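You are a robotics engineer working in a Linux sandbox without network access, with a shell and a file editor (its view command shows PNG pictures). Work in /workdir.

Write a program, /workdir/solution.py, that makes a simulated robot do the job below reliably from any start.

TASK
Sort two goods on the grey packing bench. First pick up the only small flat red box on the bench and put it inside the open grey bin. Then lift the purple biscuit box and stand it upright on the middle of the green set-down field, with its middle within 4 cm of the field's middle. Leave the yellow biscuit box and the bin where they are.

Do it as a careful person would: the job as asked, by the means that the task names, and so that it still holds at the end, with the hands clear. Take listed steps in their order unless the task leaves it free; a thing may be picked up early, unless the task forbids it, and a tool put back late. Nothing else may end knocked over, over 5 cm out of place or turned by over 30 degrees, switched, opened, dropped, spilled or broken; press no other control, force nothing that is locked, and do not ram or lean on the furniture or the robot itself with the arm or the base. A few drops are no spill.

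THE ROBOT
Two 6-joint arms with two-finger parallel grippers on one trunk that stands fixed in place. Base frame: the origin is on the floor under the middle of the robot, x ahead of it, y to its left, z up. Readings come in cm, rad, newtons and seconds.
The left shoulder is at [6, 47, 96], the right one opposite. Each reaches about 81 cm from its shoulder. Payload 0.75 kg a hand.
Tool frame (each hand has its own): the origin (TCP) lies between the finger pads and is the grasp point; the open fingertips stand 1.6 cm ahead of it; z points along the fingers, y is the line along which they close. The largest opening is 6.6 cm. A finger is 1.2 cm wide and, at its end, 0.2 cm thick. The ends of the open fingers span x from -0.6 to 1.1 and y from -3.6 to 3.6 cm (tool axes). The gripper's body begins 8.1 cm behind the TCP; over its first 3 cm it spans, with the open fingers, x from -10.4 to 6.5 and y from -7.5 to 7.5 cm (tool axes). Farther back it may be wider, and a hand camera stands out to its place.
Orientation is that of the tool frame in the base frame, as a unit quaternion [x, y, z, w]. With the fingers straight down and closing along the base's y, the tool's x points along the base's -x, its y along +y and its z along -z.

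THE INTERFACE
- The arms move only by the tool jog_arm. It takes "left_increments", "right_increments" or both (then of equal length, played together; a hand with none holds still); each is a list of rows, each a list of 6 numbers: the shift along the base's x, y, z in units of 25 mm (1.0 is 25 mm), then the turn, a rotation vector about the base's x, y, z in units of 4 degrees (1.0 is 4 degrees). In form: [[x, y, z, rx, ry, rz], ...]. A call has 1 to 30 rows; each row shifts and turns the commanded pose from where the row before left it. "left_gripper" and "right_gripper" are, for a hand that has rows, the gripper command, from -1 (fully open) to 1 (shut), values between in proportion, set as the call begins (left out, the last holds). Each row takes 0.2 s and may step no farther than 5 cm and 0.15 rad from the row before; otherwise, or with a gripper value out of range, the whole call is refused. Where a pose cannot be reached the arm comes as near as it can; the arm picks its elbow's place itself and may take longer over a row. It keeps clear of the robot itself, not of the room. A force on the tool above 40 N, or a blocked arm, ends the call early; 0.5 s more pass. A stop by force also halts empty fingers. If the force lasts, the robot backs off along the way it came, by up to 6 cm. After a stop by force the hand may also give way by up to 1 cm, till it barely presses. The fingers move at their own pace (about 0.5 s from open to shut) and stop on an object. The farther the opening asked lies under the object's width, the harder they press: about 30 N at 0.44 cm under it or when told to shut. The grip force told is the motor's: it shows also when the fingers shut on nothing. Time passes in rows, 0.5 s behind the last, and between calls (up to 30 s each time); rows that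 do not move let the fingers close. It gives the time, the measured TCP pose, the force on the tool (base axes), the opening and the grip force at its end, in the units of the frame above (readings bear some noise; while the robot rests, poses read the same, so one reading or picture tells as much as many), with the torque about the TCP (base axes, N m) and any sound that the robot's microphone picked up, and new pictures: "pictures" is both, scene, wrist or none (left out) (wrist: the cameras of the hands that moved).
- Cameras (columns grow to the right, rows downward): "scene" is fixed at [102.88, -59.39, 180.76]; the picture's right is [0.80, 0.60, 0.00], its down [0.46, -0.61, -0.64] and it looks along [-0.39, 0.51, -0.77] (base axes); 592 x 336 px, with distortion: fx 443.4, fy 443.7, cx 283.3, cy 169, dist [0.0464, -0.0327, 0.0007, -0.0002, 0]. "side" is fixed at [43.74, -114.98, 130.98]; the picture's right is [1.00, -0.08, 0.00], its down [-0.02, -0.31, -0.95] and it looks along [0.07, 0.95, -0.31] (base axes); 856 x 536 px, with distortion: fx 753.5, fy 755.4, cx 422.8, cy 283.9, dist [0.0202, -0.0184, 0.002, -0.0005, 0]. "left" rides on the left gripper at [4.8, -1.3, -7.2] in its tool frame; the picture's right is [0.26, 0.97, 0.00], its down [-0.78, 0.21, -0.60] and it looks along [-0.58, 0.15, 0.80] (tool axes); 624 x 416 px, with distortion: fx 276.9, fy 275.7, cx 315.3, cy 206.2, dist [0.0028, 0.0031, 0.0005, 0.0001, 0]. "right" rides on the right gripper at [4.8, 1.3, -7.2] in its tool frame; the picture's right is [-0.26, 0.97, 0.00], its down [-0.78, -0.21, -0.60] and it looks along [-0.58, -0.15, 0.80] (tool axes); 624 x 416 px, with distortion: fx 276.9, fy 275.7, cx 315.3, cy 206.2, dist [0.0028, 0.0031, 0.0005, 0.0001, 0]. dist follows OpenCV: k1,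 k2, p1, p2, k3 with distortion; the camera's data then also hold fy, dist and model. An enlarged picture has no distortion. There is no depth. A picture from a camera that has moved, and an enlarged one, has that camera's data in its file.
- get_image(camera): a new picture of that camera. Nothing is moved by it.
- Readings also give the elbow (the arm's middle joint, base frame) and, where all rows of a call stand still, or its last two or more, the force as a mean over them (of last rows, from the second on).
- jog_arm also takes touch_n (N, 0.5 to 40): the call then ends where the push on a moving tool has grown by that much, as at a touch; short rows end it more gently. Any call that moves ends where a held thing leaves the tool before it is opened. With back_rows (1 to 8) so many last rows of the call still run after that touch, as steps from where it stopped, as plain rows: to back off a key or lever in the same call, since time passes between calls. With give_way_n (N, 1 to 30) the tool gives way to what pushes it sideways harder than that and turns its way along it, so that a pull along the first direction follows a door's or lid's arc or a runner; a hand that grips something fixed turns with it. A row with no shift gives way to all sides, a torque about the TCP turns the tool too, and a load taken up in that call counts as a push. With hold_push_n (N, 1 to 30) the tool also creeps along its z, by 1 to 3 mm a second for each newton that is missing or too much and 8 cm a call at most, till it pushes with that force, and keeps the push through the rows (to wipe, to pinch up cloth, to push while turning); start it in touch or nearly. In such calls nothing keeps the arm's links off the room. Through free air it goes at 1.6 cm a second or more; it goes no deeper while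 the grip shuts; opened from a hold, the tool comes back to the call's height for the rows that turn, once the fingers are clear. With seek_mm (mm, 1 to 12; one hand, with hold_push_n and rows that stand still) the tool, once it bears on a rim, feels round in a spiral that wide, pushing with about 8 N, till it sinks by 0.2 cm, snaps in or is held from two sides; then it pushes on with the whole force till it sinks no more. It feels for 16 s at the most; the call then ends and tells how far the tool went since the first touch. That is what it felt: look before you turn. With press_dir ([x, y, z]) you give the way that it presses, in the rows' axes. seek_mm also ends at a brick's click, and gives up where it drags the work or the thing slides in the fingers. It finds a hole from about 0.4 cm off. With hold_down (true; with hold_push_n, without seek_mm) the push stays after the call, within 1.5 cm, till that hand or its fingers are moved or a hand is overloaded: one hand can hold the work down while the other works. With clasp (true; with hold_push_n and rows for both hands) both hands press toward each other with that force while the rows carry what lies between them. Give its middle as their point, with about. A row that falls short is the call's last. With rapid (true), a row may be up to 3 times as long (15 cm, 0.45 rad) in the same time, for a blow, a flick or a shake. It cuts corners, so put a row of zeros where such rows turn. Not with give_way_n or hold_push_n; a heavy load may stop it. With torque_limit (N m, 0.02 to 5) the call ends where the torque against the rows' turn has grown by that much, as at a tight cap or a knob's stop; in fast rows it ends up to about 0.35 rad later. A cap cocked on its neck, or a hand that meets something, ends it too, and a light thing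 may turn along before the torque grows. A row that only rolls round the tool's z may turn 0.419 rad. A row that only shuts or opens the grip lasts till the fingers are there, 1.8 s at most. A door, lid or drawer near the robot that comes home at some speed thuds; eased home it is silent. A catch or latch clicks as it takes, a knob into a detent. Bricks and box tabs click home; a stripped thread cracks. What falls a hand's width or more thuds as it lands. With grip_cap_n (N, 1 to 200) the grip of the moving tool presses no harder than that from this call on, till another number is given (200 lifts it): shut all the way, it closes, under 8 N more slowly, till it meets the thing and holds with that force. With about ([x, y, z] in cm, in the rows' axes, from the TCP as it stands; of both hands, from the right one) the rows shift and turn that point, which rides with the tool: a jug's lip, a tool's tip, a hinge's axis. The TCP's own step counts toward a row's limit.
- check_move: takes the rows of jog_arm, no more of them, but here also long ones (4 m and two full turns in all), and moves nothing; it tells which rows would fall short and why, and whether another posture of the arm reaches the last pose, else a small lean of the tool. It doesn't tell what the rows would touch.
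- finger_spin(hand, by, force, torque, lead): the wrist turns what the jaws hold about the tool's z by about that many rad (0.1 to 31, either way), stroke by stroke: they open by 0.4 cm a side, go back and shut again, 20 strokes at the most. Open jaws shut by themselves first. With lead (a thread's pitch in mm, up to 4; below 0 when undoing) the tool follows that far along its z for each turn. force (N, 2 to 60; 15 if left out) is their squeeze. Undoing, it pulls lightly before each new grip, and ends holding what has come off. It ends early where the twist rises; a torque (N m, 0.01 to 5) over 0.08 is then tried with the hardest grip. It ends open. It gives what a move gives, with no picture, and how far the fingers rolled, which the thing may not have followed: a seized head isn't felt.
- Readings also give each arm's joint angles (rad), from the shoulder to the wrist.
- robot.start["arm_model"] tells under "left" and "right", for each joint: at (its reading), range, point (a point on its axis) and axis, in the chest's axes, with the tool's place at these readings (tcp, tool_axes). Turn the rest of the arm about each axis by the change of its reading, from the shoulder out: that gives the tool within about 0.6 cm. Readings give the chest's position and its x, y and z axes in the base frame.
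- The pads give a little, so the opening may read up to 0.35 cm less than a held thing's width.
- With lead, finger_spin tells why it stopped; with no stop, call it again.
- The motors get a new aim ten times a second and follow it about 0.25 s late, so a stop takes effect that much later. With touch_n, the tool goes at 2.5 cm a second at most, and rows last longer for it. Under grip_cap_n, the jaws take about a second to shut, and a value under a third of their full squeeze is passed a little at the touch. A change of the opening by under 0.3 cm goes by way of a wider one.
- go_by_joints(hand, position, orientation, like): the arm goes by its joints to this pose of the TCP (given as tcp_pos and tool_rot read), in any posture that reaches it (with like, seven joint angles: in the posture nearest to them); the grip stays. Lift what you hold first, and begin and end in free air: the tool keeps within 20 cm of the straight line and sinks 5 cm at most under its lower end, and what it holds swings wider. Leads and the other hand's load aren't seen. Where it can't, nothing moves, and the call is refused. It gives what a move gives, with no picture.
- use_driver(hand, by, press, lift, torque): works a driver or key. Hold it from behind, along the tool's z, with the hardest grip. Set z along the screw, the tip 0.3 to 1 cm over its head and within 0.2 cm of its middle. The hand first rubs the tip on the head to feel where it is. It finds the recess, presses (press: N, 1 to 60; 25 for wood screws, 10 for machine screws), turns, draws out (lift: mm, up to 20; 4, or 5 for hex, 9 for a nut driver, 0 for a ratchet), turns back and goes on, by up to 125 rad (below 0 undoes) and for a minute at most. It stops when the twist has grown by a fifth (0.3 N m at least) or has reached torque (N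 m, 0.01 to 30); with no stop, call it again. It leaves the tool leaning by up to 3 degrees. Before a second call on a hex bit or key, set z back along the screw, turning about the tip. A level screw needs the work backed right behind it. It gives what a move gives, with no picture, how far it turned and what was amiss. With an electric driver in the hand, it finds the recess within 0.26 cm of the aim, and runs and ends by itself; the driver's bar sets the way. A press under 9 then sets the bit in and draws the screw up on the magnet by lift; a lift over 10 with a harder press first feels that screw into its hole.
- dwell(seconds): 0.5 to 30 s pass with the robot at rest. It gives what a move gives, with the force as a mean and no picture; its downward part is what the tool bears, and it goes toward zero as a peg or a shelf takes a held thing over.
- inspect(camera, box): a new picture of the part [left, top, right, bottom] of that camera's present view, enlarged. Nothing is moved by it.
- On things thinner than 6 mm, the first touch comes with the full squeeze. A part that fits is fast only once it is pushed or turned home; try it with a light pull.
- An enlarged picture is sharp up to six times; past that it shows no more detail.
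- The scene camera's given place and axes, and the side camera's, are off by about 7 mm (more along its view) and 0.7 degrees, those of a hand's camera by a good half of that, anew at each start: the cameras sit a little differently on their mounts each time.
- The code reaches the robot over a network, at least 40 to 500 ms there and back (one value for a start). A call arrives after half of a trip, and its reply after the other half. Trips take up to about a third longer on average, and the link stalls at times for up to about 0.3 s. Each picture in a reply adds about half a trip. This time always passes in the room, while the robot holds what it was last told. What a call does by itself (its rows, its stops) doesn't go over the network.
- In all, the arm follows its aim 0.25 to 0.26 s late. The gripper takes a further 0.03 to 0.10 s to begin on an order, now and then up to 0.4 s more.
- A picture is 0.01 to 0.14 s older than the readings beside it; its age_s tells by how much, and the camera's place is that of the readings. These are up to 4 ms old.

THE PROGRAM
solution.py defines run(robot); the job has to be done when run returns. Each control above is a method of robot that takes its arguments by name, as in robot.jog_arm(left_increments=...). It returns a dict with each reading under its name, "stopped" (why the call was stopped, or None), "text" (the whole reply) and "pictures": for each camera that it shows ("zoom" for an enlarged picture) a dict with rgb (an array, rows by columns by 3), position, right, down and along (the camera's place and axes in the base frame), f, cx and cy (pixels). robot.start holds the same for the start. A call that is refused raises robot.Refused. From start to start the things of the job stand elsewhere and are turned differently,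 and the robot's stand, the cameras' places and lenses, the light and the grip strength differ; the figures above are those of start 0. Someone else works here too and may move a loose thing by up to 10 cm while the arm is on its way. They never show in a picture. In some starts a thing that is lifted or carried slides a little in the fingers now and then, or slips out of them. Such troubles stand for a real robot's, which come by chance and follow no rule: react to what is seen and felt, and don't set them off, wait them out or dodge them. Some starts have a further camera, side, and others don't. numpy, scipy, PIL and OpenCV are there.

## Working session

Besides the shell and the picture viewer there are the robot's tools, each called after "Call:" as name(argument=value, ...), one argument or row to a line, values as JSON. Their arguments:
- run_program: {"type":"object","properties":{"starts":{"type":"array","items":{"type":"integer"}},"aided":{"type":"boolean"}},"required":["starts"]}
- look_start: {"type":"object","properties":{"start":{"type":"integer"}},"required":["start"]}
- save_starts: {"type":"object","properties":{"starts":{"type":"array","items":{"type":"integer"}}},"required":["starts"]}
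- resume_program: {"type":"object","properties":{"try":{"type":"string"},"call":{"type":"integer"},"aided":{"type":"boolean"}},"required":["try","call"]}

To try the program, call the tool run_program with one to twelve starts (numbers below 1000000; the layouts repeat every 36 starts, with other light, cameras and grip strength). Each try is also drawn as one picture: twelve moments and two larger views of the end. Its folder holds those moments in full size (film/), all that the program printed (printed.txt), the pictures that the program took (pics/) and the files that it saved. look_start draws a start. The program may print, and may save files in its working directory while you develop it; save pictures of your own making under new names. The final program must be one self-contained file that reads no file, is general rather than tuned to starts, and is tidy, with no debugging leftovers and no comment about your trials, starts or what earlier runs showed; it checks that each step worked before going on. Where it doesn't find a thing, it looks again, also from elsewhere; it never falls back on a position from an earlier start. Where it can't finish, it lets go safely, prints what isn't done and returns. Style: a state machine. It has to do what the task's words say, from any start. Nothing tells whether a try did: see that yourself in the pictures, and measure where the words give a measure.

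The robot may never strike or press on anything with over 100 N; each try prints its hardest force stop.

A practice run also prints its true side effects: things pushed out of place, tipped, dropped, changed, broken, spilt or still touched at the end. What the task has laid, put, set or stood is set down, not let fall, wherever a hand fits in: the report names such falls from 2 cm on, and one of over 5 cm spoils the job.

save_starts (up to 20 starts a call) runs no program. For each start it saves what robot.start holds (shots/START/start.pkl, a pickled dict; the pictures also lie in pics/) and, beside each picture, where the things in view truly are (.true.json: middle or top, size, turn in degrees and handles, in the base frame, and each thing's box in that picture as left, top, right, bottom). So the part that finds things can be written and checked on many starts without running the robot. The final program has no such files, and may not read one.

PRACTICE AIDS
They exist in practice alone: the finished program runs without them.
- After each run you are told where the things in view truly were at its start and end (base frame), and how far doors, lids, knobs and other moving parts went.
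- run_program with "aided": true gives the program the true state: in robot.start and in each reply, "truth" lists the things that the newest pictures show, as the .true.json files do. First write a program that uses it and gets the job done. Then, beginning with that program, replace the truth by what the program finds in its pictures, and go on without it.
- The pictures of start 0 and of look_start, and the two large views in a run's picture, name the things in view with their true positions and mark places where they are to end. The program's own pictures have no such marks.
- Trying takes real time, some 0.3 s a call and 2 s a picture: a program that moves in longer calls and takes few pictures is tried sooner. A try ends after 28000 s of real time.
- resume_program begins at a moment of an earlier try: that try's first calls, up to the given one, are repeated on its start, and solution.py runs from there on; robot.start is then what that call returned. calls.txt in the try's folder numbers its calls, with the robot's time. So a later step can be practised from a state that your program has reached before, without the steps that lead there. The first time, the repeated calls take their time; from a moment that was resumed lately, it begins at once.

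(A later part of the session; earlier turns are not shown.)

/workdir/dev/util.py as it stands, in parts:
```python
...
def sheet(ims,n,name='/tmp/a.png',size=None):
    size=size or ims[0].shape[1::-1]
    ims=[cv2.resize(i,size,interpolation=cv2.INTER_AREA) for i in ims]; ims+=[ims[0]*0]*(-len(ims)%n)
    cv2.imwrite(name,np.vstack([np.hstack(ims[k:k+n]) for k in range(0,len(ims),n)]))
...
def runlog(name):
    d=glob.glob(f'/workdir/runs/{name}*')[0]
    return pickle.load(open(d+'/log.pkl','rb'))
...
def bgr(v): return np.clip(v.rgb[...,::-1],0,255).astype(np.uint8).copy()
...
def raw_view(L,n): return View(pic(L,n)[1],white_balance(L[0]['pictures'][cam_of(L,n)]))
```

```bash
cd /workdir && for d in runs/014_*; do echo "$(basename $d): $(grep -E "hold #" $d/trace.txt | python -c "
import sys,re
o=[]
for l in sys.stdin:
    v=[float(x) for x in re.findall(r'-?\d+\.\d*',l)]
    o.append('%s(%.1f,%.1f,%.0f|%.1f)'%('P' if v[-1]>4 else 'R',v[0],v[2],v[4],v[6]))
print(' '.join(o))")"; done; f(){ cut -c1-175 | sed 's/dq \[[^]]*\] way [-+]* //'; }; awk '/STATE lay_red/{c++} c>=1' runs/014_start10/trace.txt | awk '/STATE survey/{exit} {print}' | f; grep "plan lay" runs/014_start10/trace.txt | f; python - <<'E'
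import sys; sys.path.insert(0,'/workdir/dev')
from util import *
L=runlog('014_start16'); M=runlog('014_start19')
sheet([bgr(raw_view(L,n)) for n in (75,85,88,89)]+[bgr(raw_view(M,n)) for n in (23,28,37,30)],4,size=(420,280))
E
```

```text
014_start0: R(0.1,0.0,0|1.0) R(0.0,-0.1,-0|1.0) R(-0.1,0.2,-0|1.0) R(-0.0,0.1,1|1.0) P(-0.2,0.0,-1|1.0) P(0.0,-0.0,-1|1.0)
014_start10: R(0.0,0.2,2|0.9) R(0.1,-0.0,1|0.9) R(0.1,0.3,0|1.0) R(-0.1,0.2,-1|1.0) P(-0.3,-0.2,3|0.9) P(0.1,0.0,4|0.9)
014_start13: R(-0.1,-0.0,-2|1.0) R(-0.0,0.0,-0|1.0) R(-0.3,0.1,0|0.9) R(0.6,0.2,5|1.0) P(-0.4,0.1,-0|1.0) P(-0.1,0.6,0|0.9)
014_start14: R(0.3,-0.1,0|0.9) R(-0.0,0.0,-0|0.9) P(0.2,0.0,0|1.0) P(-0.0,-0.0,-0|1.0)
014_start15: R(-0.3,0.2,-2|1.0) R(-0.1,-0.0,-1|1.0) P(-0.1,0.1,-0|0.9) P(-0.0,0.0,-0|0.9)
014_start16: R(0.1,0.4,0|1.0) R(0.1,-0.2,-2|1.0) P(0.2,2.0,10|0.7) P(-0.9,1.5,-10|1.0) P(-0.1,0.1,-0|1.0) P(0.0,0.0,-0|1.0)
014_start17: R(-0.1,-0.2,0|0.6) R(0.0,-0.4,0|0.4) P(0.1,0.8,2|0.7) P(-0.0,0.0,0|0.7)
014_start18: R(0.1,0.1,0|0.9) R(0.0,-0.0,0|1.0) R(0.0,0.0,0|1.0) R(0.1,-0.0,1|1.0) R(-0.0,-0.0,-0|1.0) R(0.2,0.3,2|0.9) R(0.0,-0.0,0|0.9) R(0.0,-0.0,0|1.0) R(-0.0,-0.0,0|0.9) R(0.4,0.3,3|0.9) R(0.3,-0.0,1|0.9) R(-0.1,0.0,-1|0.9) P(1.0,1.8,7|0.7) P(0.2,0.8,-7|1.0)
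014_start19: R(0.0,0.2,-1|0.9) R(-0.3,0.6,-2|1.0) R(-0.2,0.5,-0|1.0) R(0.1,0.1,1|1.0) P(-0.1,0.2,1|0.9) P(-0.4,0.9,4|1.0)
014_start20: R(0.2,-0.0,2|0.9) R(-0.0,0.0,0|0.9) R(0.3,-0.1,1|0.9) R(-0.3,0.2,-3|1.0) P(0.2,0.0,0|1.0) P(0.1,-0.0,-0|1.0)
014_start21: R(0.1,-0.1,0|0.7) R(0.0,-0.0,0|0.9) P(0.1,-0.0,0|1.0) P(-0.0,0.0,-0|1.0)
014_start9: R(-0.2,0.2,0|0.8) R(-0.1,0.0,1|1.0) R(0.1,-0.4,-4|0.5) R(0.5,-0.4,2|0.3) P(-0.1,-0.0,0|1.0) P(-0.0,-0.0,-0|1.0) P(-0.3,0.2,-1|1.0) P(0.0,0.0,0|0.9)
STATE lay_red #40 t=90
   #41 100 l n5 at [ 35.99   7.77 110.15] err [-0.12  0.02 -0.31] F [8.4, -4.0, -6.6] o 1.92
   #43 109 l n38 at [ 63.35  10.49 109.  ] err [ 0.23  0.05 -0.06] F [-20.8, 12.1, -7.3] o 1.92
   #44 111 l n6 at [63.95  9.69 98.57] err [-0.2  -0.16 -0.21] F [6.5, -3.4, 6.1] o 1.92
  hold #45 x [-0.15  0.01  0.22] [ 0.02 -0.56  0.14] [1.] [58] o 1.92
  find_bin #46 [64.37  1.35 81.25] yaw 106 tilt 0.0 q 0.64
  reframe scene [-1.82  1.4  -0.  ] now [-1.36  2.87  0.  ]
  compare_load #47 scene [(0.99, 85), (0.99, 85), (0.99, 85), (0.46, 36), (0.99, 85)]
   #48 115 l n4 at [62.81 10.98 97.89] err [ 0.07 -0.04 -0.11] F [26.1, -15.2, 0.4] o 1.92
   #49 116 l n1 at [62.84 11.1  97.56] err [0.11 0.08 0.14] F [25.5, -14.7, 0.2] o 1.92
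   #50 117 l n1 at [62.79 11.14 96.29] err [ 0.05  0.12 -0.55] F [-1.4, 2.1, 2.0] o 1.92
   #51 118 l n1 at [62.63 11.03 95.94] err [-0.1   0.01 -0.32] F [-4.0, 3.0, 1.2] o 1.92
   #52 118 l n1 at [62.82 11.02 95.84] err [0.08 0.01 0.16] F [4.5, -2.9, 4.9] o 1.92
   #53 119 l n1 at [62.77 10.74 95.29] err [ 0.04 -0.28  0.18] F [9.0, -5.3, 6.1] o 1.92
   #54 120 l n1 at [62.59 10.76 94.61] err [-0.14 -0.25  0.09] F [5.6, -4.0, 5.2] o 1.92
   #55 121 l n1 at [62.58 10.94 94.15] err [-0.16 -0.08  0.21] F [-6.2, 2.9, 4.0] o 1.92
   #56 122 l n1 at [62.87 11.08 93.87] err [0.14 0.07 0.51] F [2.0, -2.0, 7.2] o 1.92
   #57 122 l n1 at [62.84 11.15 93.53] err [0.1  0.14 0.17] F [1.4, 0.2, 7.7] o 1.92
   #58 123 l n1 at [62.56 10.97 92.58] err [-0.18 -0.04 -0.2 ] F [6.2, -2.1, 5.0] o 1.9
   #59 124 l n1 at [62.6  11.1  91.46] err [-0.14  0.09 -0.75] F [3.3, -1.7, 5.7] o 1.9
   #60 125 l n1 at [62.66 11.02 91.57] err [-0.07  0.01 -0.05] F [22.6, -12.0, -4.4] o 1.9
   #61 126 l n1 at [62.65 10.83 90.81] err [-0.08 -0.19 -0.23] F [5.9, -2.0, 4.3] o 1.9
   #62 127 l n1 at [62.67 10.86 90.4 ] err [-0.07 -0.16 -0.06] F [5.4, -2.4, 4.8] o 1.9
   #63 128 l n1 at [62.78 11.05 89.95] err [0.04 0.03 0.07] F [-3.2, 0.3, 2.9] o 1.9
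   #64 128 l n1 at [62.71 11.02 89.37] err [-0.03  0.    0.07] F [4.9, -4.0, 4.9] o 1.9
   #65 129 l n1 at [62.68 11.11 88.62] err [-0.06  0.09 -0.1 ] F [6.3, -2.9, 4.9] o 1.9
   #66 130 l n1 at [62.91 11.   88.16] err [ 0.18 -0.01  0.02] F [-17.1, 9.0, 2.5] o 1.9
   #67 131 l n1 at [62.64 10.91 87.75] err [-0.09 -0.11  0.19] F [7.0, -3.4, 4.7] o 1.9
   #68 132 l n1 at [62.72 11.15 86.83] err [-0.01  0.13 -0.15] F [4.1, -2.1, 3.9] o 1.9
   #69 133 l n1 at [62.84 11.14 86.65] err [0.11 0.13 0.24] F [-8.2, 5.0, 4.1] o 1.9
   #70 133 l n1 at [62.92 11.09 86.58] err [0.19 0.07 0.76] F [-13.8, 8.6, 7.1] o 1.9
   #71 134 l n1 at [62.93 10.97 86.58] err [ 0.2  -0.05  0.76] F [-15.7, 8.3, 9.7] o 1.9
   #72 135 l n1 at [62.98 10.96 86.65] err [ 0.05 -0.01  0.08] F [-16.9, 8.1, 3.5] o 1.9
  feel 11.356377057460328
   #73 fingers left 3.8 3.79 0.2
   #74 141 l n13 at [60.41 13.5  90.44] err [0.22 0.02 0.48] F [20.1, -10.4, -4.1] o 3.79
   #75 144 l n10 at [60.44 13.57 99.7 ] err [0.04 0.07 0.26] F [-0.2, -0.3, -8.6] o 3.79
   #76 fingers left 6.6 6.58 0.1
  plan lay left cost 6.0 at [64.15  9.84 86.79] z [ 0.55 -0.49 -0.68] grip [ 4.17 -3.93  0.01] [-0.71  0.71  0.  ] box [67.26  7.16 82.79] yaw -148 tilt 73.0
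```

View /tmp/a.png

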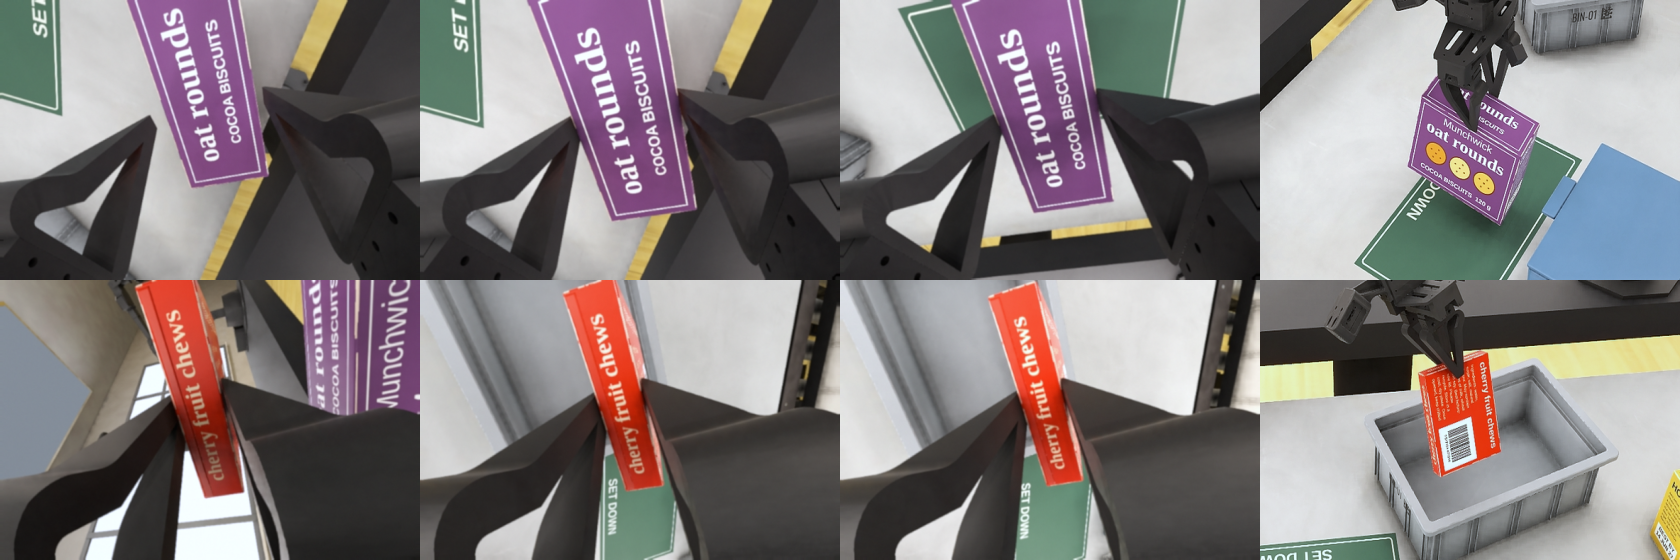

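```bash
cd /workdir && wc -l src/*.py && cat src/f_job.py
```

```text
  279 src/a_geometry.py
  331 src/b_vision.py
   48 src/c_mount.py
  190 src/d_motion.py
  295 src/e_plans.py
  451 src/f_job.py
 1594 total
# --------------------------------------------------------------- the state machine

COLOUR = {"red": "red", "biscuit": "purple"}
GRIP_WIDTH = {"red": (1.3, 2.8), "biscuit": (5.2, 6.35)}
GRIP_FORCE = {"red": 24.0, "biscuit": 18.0}  # A harder squeeze dents the cartons.
FINDERS = {"bin": (find_bin, 0.62), "field": (find_field, 0.2)}
FIELD_TOLERANCE = 2.6
MOST_SETBACKS, MOST_PASSES, MOST_STEPS = 12, 5, 70
LEVEL = np.array([1.0, 1.0, 0.0])


def rest_posture(side, outward):
    return np.array([outward * np.sign(SHOULDER[side][1]), -0.45, 1.75, 0.0, 1.75, 0.0])


def best_fit(view, boxes, names, spread, axes, also=()):
    """The best fit from several starts: a step either way along each axis, and `also` these shifts."""
    starts = [np.zeros(3), *(3.5 * axes), *(-3.5 * axes), *also]
    return max((Fit(view, [box.shifted(start) for box in boxes], [COLOUR[name] for name in names], spread,
                    (0.3, 0.3, 0.03), 3.5) for start in starts), key=lambda fit: fit.score)


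class Job:
    """Each state is a method that does one step and returns the name of the next state."""

    def __init__(self, robot):
        self.robot = robot
        pictures = robot.start["pictures"]
        self.arms = {side: Arm(robot, side) for side in SHOULDER}
        self.cameras = {side: HandCamera(pictures[side], arm.tool) for side, arm in self.arms.items()}
        self.fixed = {name: View(pictures[name], white_balance(pictures[name]))
                      for name in ("scene", "side") if name in pictures}
        self.drift = {name: np.zeros(3) for name in self.fixed}
        self.things, self.source = {}, {}
        self.planner = Planner(self.things, self.arms, self.cameras)
        self.next_plan = None
        self.red_done = self.biscuit_done = False
        self.setbacks = self.passes = 0

    def run(self):
        state = "begin"
        for _ in range(MOST_STEPS):
            if state == "done" or self.setbacks > MOST_SETBACKS:
                break
            try:
                state = getattr(self, state)()
            except (Setback, self.robot.Refused) as trouble:
                print(f"{state}: {trouble}")
                self.setbacks += 1
                self.planner.variety = min(0.4 * (self.setbacks - 1), 2.0)
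                state = "recover"
        if state == "done":
            print("The red box is in the bin and the purple box stands on the field.")
        else:
            self.give_up()

    @property
    def carrier(self):
        """The arm that holds a box, if one does."""
        return next((arm for arm in self.arms.values() if arm.holding), None)

    # ---- looking

    def hand_view(self, side, tool=None):
        arm = self.arms[side]
        picture = self.robot.get_image(camera=side)["pictures"][side]
        return self.cameras[side].view(picture, tool or arm.tool, arm.opening)

    def fixed_view(self, camera, around=None, half=16.0):
        """A fixed camera's picture, enlarged around a place if one is given; None if that is out of view."""
        whole = self.fixed[camera]
        if around is None:
            picture = self.robot.get_image(camera=camera)["pictures"][camera]
        else:
            centre = whole.project(around - self.drift[camera])
            pixels = whole.K[0, 0] * half / whole.depth(around)
            box = np.clip([centre - pixels, centre + pixels], 0, [whole.width, whole.height]).astype(int)
            if (box[1] - box[0]).min() < max(pixels * 0.7, 8):
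                return None
            picture = self.robot.inspect(camera=camera, box=box.ravel().tolist())["pictures"]["zoom"]
        view = View(picture, whole.gains)
        view.pose = view.pose.shifted(self.drift[camera])
        view.solids = [solid for arm in self.arms.values() for solid in arm_solids(arm.side, arm.q, arm.opening)]
        return view

    def views(self):
        """Pictures of the bench from one place after another, each with its camera's name."""
        for camera in self.fixed:
            yield camera, self.fixed_view(camera)
        for side, arm in self.arms.items():
            for inward in (0.9, 0.45):
                arm.travel(rest_posture(side, -inward) + [0, 0.45, -0.45, 0, 0, 0], self.planner.space(side))
                yield side, self.hand_view(side)
            self.park(side)

    def seek_goods(self, camera, view):
        """The upright box, with the flat one on it if that is still there."""
        places = view.blobs("purple", BENCH_Z + BISCUIT_SIZE[2] / 2, 12)
        if places and camera in self.fixed:
            view = self.fixed_view(camera, places[0] + UP) or view
        fit = None if self.red_done else find_box(view, "purple", BISCUIT_SIZE, carrying=("red", RED_SIZE))
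        fit = fit or find_box(view, "purple", BISCUIT_SIZE)
        return dict(zip(("biscuit", "red"), fit.boxes)) if fit else {}

    def seek(self, camera, view, found):
        """Add to `found` what this picture shows of the things that are still missing."""
        before = set(found)
        if "biscuit" not in found:
            found.update(self.seek_goods(camera, view))
        if "yellow" not in found:
            for place in view.blobs("yellow", BENCH_Z + BISCUIT_SIZE[2] / 2, 45)[:1]:
                if place[0] > 30:
                    found["yellow"] = Box.standing(place, 0, [14.0, 14.0, BISCUIT_SIZE[2]])
        goods = [found[name] for name in COLOUR if name in found]
        for name, (finder, good) in FINDERS.items():
            if name not in found:
                box, quality = finder(view, goods + [found[key] for key in found.keys() & {"bin"}])
                if quality > good:
                    found[name] = box
        if "red" not in found and "bin" in found and red_in_bin(view, found["bin"], goods) > 10:
            self.red_done = True
        self.source.update({name: camera for name in found.keys() - before})

    def reframe(self, camera, shift):
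        """Shift a fixed camera and all that it has found, so that they agree with the arm at work."""
        self.drift[camera] = self.drift[camera] + shift * LEVEL
        for name, box in self.things.items():
            if self.source[name] == camera:
                self.things[name] = box.shifted(shift * LEVEL)

    def first_fit(self, side, names, boxes):
        """The boxes in the hand's picture, looked for well beyond where they are thought to be."""
        view = self.hand_view(side)
        spread = (2.5, 2.5, 2.5, 0.1, 0.1, 0.2) if self.carrier else (2.5, 2.5, 1.5, 0.06, 0.06, 0.1)
        patches = [view.pose.p + view.rays(centre)[0] * view.depth(boxes[0].p) - boxes[0].p
                   for _, centre in view.patches(COLOUR[names[0]])[:1]]
        return best_fit(view, boxes, names, spread, view.pose.R.T[:2], [p for p in patches if np.linalg.norm(p) < 12])

    def close_fit(self, side, names, boxes):
        return Fit(self.hand_view(side), boxes, [COLOUR[name] for name in names],
                   (0.8, 0.8, 0.8, 0.03, 0.03, 0.04), (0.3, 0.3, 0.03), 1.5)

    def compare_cameras(self, names, boxes):
        """Split the difference between the camera that found these boxes and the hand's camera."""
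        camera, known = self.source[names[0]], [self.things[name] for name in names]
        view = self.fixed_view(camera, known[0].p) if camera in self.fixed else None
        fit = view and Fit(view, known, [COLOUR[name] for name in names], ON_BENCH, (0.3, 0.3, 0.03))
        if fit and fit.sound():
            self.reframe(camera, 0.6 * (boxes[0].p - fit.box.p))
        self.things.update(zip(names, boxes))

    def find_again(self, name, camera):
        """The bin or the field, looked for near its last place; None if it doesn't show well."""
        finder, good = FINDERS[name]
        in_front = [self.things[key] for key in COLOUR if key in self.things] + [self.carrier.carried()]
        box, quality = finder(self.fixed_view(camera), in_front, near=self.things[name].p)
        return box if quality > good else None

    def bin_has_moved(self):
        tub = self.things["bin"]
        seen = self.source["bin"] in self.fixed and self.find_again("bin", self.source["bin"])
        if not seen:
            return False
        self.things["bin"] = seen
        return np.linalg.norm(seen.p - tub.p) + 12 * abs(np.sin(seen.yaw - tub.yaw)) > 2.0

    def compare_load(self, target):
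        """Set the target's place right by a fixed camera that shows both it and the held box."""
        carried = self.carrier.carried()
        for camera in sorted(self.fixed, key=lambda camera: camera != self.source[target]):
            view = self.fixed_view(camera, carried.p, 15.0)
            spread = (3.0, 3.0, 0.05 if camera == "scene" else 1.0, 0.08, 0.08, 0.08)
            fit = view and best_fit(view, [carried], [self.carrier.holding], spread, np.eye(3)[:2])
            if fit and fit.sound(0.6, 20):
                seen = self.things[target] if camera == self.source[target] else self.find_again(target, camera)
                if seen:
                    self.things[target], self.source[target] = seen, camera
                    return self.reframe(camera, carried.p - fit.box.p)

    def check_hold(self):
        """Make sure that the box is still in the hand, and see how it sits there."""
        arm = self.carrier
        if not self.grips(arm, arm.holding):
            raise Setback(f"the {COLOUR[arm.holding]} box is no longer in the hand")
        fit = Fit(self.hand_view(arm.side, Pose(np.zeros(3))), [arm.load], [COLOUR[arm.holding]],
                  (1.0, 0.1, 1.0, 0.02, 0.2, 0.02))
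        if fit.sound():
            arm.load = fit.box

    # ---- moves shared by several states

    def park(self, side):
        """Draw the arm aside, to where it hides the least from the scene camera."""
        grid = np.array(list(itertools.product(range(24, 80, 5), range(-38, 48, 5), (BENCH_Z, BENCH_Z + 12))))
        eye = self.fixed["scene"].pose.p

        def hidden(outward):
            solids = arm_solids(side, rest_posture(side, outward), OPEN)
            return np.any([solid.hides(eye, grid, 2.0) for solid in solids], axis=0).mean() + 0.01 * outward

        self.arms[side].travel(rest_posture(side, min((0.3, 0.8, 1.4), key=hidden)), self.planner.space(side))

    def carry(self, q):
        arm = self.carrier
        arm.travel(q, self.planner.space(arm.side, opening=arm.opening, load=arm.load))

    @staticmethod
    def grips(arm, name):
        return GRIP_WIDTH[name][0] < arm.opening < GRIP_WIDTH[name][1]

    def look_at(self, plan, names):
        """Bring the open hand to where its camera has a full view of the boxes. Returns them as seen."""
        arm, giver = self.arms[plan.side], self.carrier
        boxes = [giver.carried()] if giver else [self.things[name] for name in names]
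        for _ in range(3):
            space = self.planner.space(plan.side)
            look = self.planner.look(plan._replace(box=boxes[0]), space, ARMS_DOUBT if giver else 1.0)
            if look is None:
                raise Setback("there is no room to look at the box")
            arm.travel(look.q, space)
            fit = self.first_fit(plan.side, names, boxes)
            if fit.match[0] < 0.4 or fit.hits[0] < 14:
                break
            settled = fit.match[0] > 0.7 and np.linalg.norm(fit.box.p - boxes[0].p) < 3.5
            boxes = fit.boxes
            if giver:
                self.planner.set_skew(plan.side, fit.box.p - giver.carried().p)
            else:
                self.compare_cameras(names, boxes)
            if settled:
                return boxes
        raise Setback(f"the {plan.side} hand does not see the {COLOUR[names[0]]} box where it should be")

    def line_up(self, plan, names, standoff, within):
        """Bring the open hand to its standoff from the grip, by its own camera. Returns the box."""
        arm, boxes = self.arms[plan.side], self.look_at(plan, names)
        q = posture_near(plan.side, boxes[0] @ plan.grip, arm.q, 0.04)
        if q is None or (self.carrier is None and self.planner.space(plan.side, names).room(q) < 0.8):
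            raise Setback("the grip that was chosen cannot be had where the box is")
        for _ in range(5):
            arm.straight((boxes[0] @ plan.grip).backed(standoff), within=within)
            fit = self.close_fit(plan.side, names, boxes)
            if fit.match[0] < 0.55 or fit.hits[0] < 14:
                raise Setback(f"the {COLOUR[names[0]]} box is no longer where the {plan.side} hand saw it")
            boxes = fit.boxes
            miss = (boxes[0] @ plan.grip).backed(standoff - TIP).to_own(arm.tool.to_base([0, 0, TIP]))
            if (np.abs(miss) < [0.7, within, 0.7]).all():
                return boxes[0]
        raise Setback("the hand does not come into line with the box")

    def take_hold(self, name, plan):
        arm = self.arms[plan.side]
        arm.shut(GRIP_FORCE[name])
        if not self.grips(arm, name):
            raise Setback(f"the fingers did not close on the {COLOUR[name]} box")
        arm.holding, arm.load = name, plan.grip.inverse() @ plan.box.at(np.zeros(3), np.eye(3))
        self.things.pop(name, None)

    def draw_up(self, arm, height):
        """Raise the hand by up to that height, drawing it in where the arm is too short."""
        inward = unit((SHOULDER[arm.side] - arm.tool.p) * LEVEL)
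        for share, pull in itertools.product((1.0, 0.5), (0.0, 0.3)):
            goal = arm.tool.shifted(share * height * (UP + pull * inward))
            if line(arm.side, arm.q, goal):
                return arm.straight(goal, within=1.0)

    def hover(self, plan):
        """Carry the held box to over its planned place."""
        self.carry(posture_near(plan.side, (plan.box @ plan.grip).shifted(HOVER[self.carrier.holding] * UP), plan.q))
        self.check_hold()

    def lower(self, box, grip):
        """Lower the held box onto that place until it bears, let go of it, and draw the hand back."""
        arm = self.carrier
        name, pose, hover = arm.holding, box @ arm.load.inverse(), HOVER[arm.holding] - 1
        if np.linalg.norm(pose.p - (box @ grip).p) > 1.5:
            raise Setback("the box has slid in the fingers")
        if posture_near(arm.side, pose.shifted(-2 * UP), arm.q, 0.04) is None:
            raise Setback("the place is out of reach")
        start, corners = pose.shifted(hover * UP), box.corners()
        arm.straight(start, within=0.4)
        foot = pose.to_own(corners[corners[:, 2] < corners[:, 2].min() + 0.1].mean(0))
        lowered = arm.feel(start, -(hover + 3.5) * UP, foot)
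        if lowered is None or lowered < hover - 3.5:
            raise Setback("the box does not come to rest where it should")
        if name == "red":
            arm.open(RED_RELEASE)
            arm.straight(arm.tool.backed(5.0), step=0.5)
            self.draw_up(arm, 9.0)
            arm.open()
        else:
            self.things[name] = arm.carried()
            arm.open()
            arm.straight(arm.tool.backed(biscuit_standoff(grip) + 1.5), step=0.6)

    def set_down(self, plan, target):
        """Carry the held box over its place at the target, line it up there, and leave it there."""
        before = self.things[target]
        self.hover(plan)
        if target == "bin" and self.bin_has_moved():
            raise Setback("the bin has been moved")
        self.compare_load(target)
        self.lower(plan.box.shifted(self.things[target].p - before.p), plan.grip)

    def clear_away(self, arm):
        """Open the hand, draw it out of where it is, and park it."""
        if arm.opening < OPEN - 0.1:
            arm.open()
        if arm.tool.p[2] < 109:
            if line(arm.side, arm.q, arm.tool.backed(6.0)):
                arm.straight(arm.tool.backed(6.0))
            self.draw_up(arm, 8.0)
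        self.park(arm.side)

    # ---- states

    def begin(self):
        for arm in self.arms.values():
            arm.swing(arm.q - [0, 0.05, 0, 0, 0, 0])
        return "survey"

    def survey(self):
        for side in self.arms:
            self.park(side)
            self.hand_view(side)
        found = {name: self.things[name] for name in self.things.keys() & {"field"}}
        self.things.pop("red", None)
        for camera, view in self.views():
            self.seek(camera, view, found)
            self.things.update(found)
            if {"biscuit", "bin", "field"} <= found.keys() and (self.red_done or "red" in found):
                break
        else:
            raise Setback("not all things can be found")
        self.biscuit_done = np.linalg.norm((found["biscuit"].p - found["field"].p)[:2]) < FIELD_TOLERANCE
        if not self.red_done:
            return "pinch_red"
        return "done" if self.biscuit_done else "grip_biscuit"

    def pinch_red(self):
        plan = self.planner.pinch()
        if plan is None:
            raise Setback("no hand reaches the red box")
        arm = self.arms[plan.side]
        red = self.line_up(plan, ["red", "biscuit"], RED_STANDOFF, 0.4)
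        arm.straight((red @ plan.grip).shifted(0.3 * UP), step=0.8, within=0.2)
        self.take_hold("red", plan)
        self.draw_up(arm, 6.0)
        return "route_red"

    def route_red(self):
        """Decide whether the hand that has the red box can lay it into the bin itself."""
        self.check_hold()
        self.bin_has_moved()
        side, grip = self.carrier.side, self.carrier.load.inverse()
        self.next_plan = own = self.planner.lay(side, grip)
        if own and own.cost < 3.5:
            return "lay_red"
        plans = self.planner.hand_over(side, grip) if self.passes < MOST_PASSES else None
        if plans and (own is None or plans[1].cost + 2.5 + self.passes < own.cost):
            self.next_plan = plans
            return "pass_red"
        if own is None:
            raise Setback("no hand reaches into the bin")
        return "lay_red"

    def pass_red(self):
        give, take = self.next_plan
        giver, taker = self.arms[give.side], self.arms[take.side]
        self.carry(give.q)
        self.check_hold()
        red = self.line_up(take, ["red"], RED_STANDOFF + 0.8, 0.4)
        taker.straight(red @ take.grip, step=0.8, within=0.2)
        self.take_hold("red", take)
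        self.passes += 1
        giver.open()
        giver.straight(giver.tool.backed(7.0))
        self.park(give.side)
        self.planner.set_skew(give.side, np.zeros(3))
        return "route_red"

    def lay_red(self):
        self.set_down(self.next_plan, "bin")
        return "survey"

    def grip_biscuit(self):
        plans = self.planner.move_biscuit()
        if plans is None:
            raise Setback("no hand can take the purple box to the field")
        take, put = plans
        self.next_plan = self.things["field"].inverse() @ put.box
        arm, standoff = self.arms[take.side], biscuit_standoff(take.grip)
        goal = self.line_up(take, ["biscuit"], standoff, 0.12) @ take.grip
        if arm.feel(goal.backed(standoff), standoff * goal.R[:, 2], [0, 0, TIP], step=0.9) is not None:
            raise Setback("a finger has met the purple box")
        self.take_hold("biscuit", take)
        self.draw_up(arm, HOVER["biscuit"])
        return "stand_biscuit"

    def stand_biscuit(self):
        self.check_hold()
        arm, grip = self.carrier, self.carrier.load.inverse()
        staging = np.linalg.norm(self.next_plan.p[:2]) > 4
        places = [(0.0, self.things["field"] @ self.next_plan)] if staging else self.planner.field_places()
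        plan = (self.planner.stand(arm.side, grip, places, arm.q)
                or self.planner.stand(arm.side, grip, self.planner.bench_places(), arm.q))
        if plan is None:
            raise Setback("there is no place to stand the purple box")
        self.set_down(plan, "field")
        return "survey"

    def recover(self):
        """Get the hands clear, and go on from what they hold."""
        for arm in self.arms.values():
            arm.refresh()
            if arm.holding and not self.grips(arm, arm.holding):
                arm.open()
        for arm in self.arms.values():
            if not arm.holding:
                self.clear_away(arm)
        arm = self.carrier
        if arm is None:
            return "survey"
        low = BENCH_Z + HOVER[arm.holding] - arm.carried().corners()[:, 2].min()
        if low > 1:
            self.draw_up(arm, low)
        return "route_red" if arm.holding == "red" else "stand_biscuit"

    def give_up(self):
        """Set down on the bench what is still held, get the hands clear, and tell what is not done."""
        for _ in range(3):
            try:
                self.recover()
                plan = self.carrier and self.planner.put_aside(self.carrier)
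                if plan:
                    self.hover(plan)
                    self.lower(plan.box, plan.grip)
                    self.park(plan.side)
                break
            except (Setback, self.robot.Refused) as trouble:
                print(f"letting go: {trouble}")
        if self.carrier:
            print(f"The {self.carrier.side} hand has found no safe place for the {COLOUR[self.carrier.holding]} box.")
        if not self.red_done:
            print("Not done: the red box is not in the bin.")
        if not self.biscuit_done:
            print("Not done: the purple box does not stand on the middle of the field.")


def run(robot):
    Job(robot).run()
```

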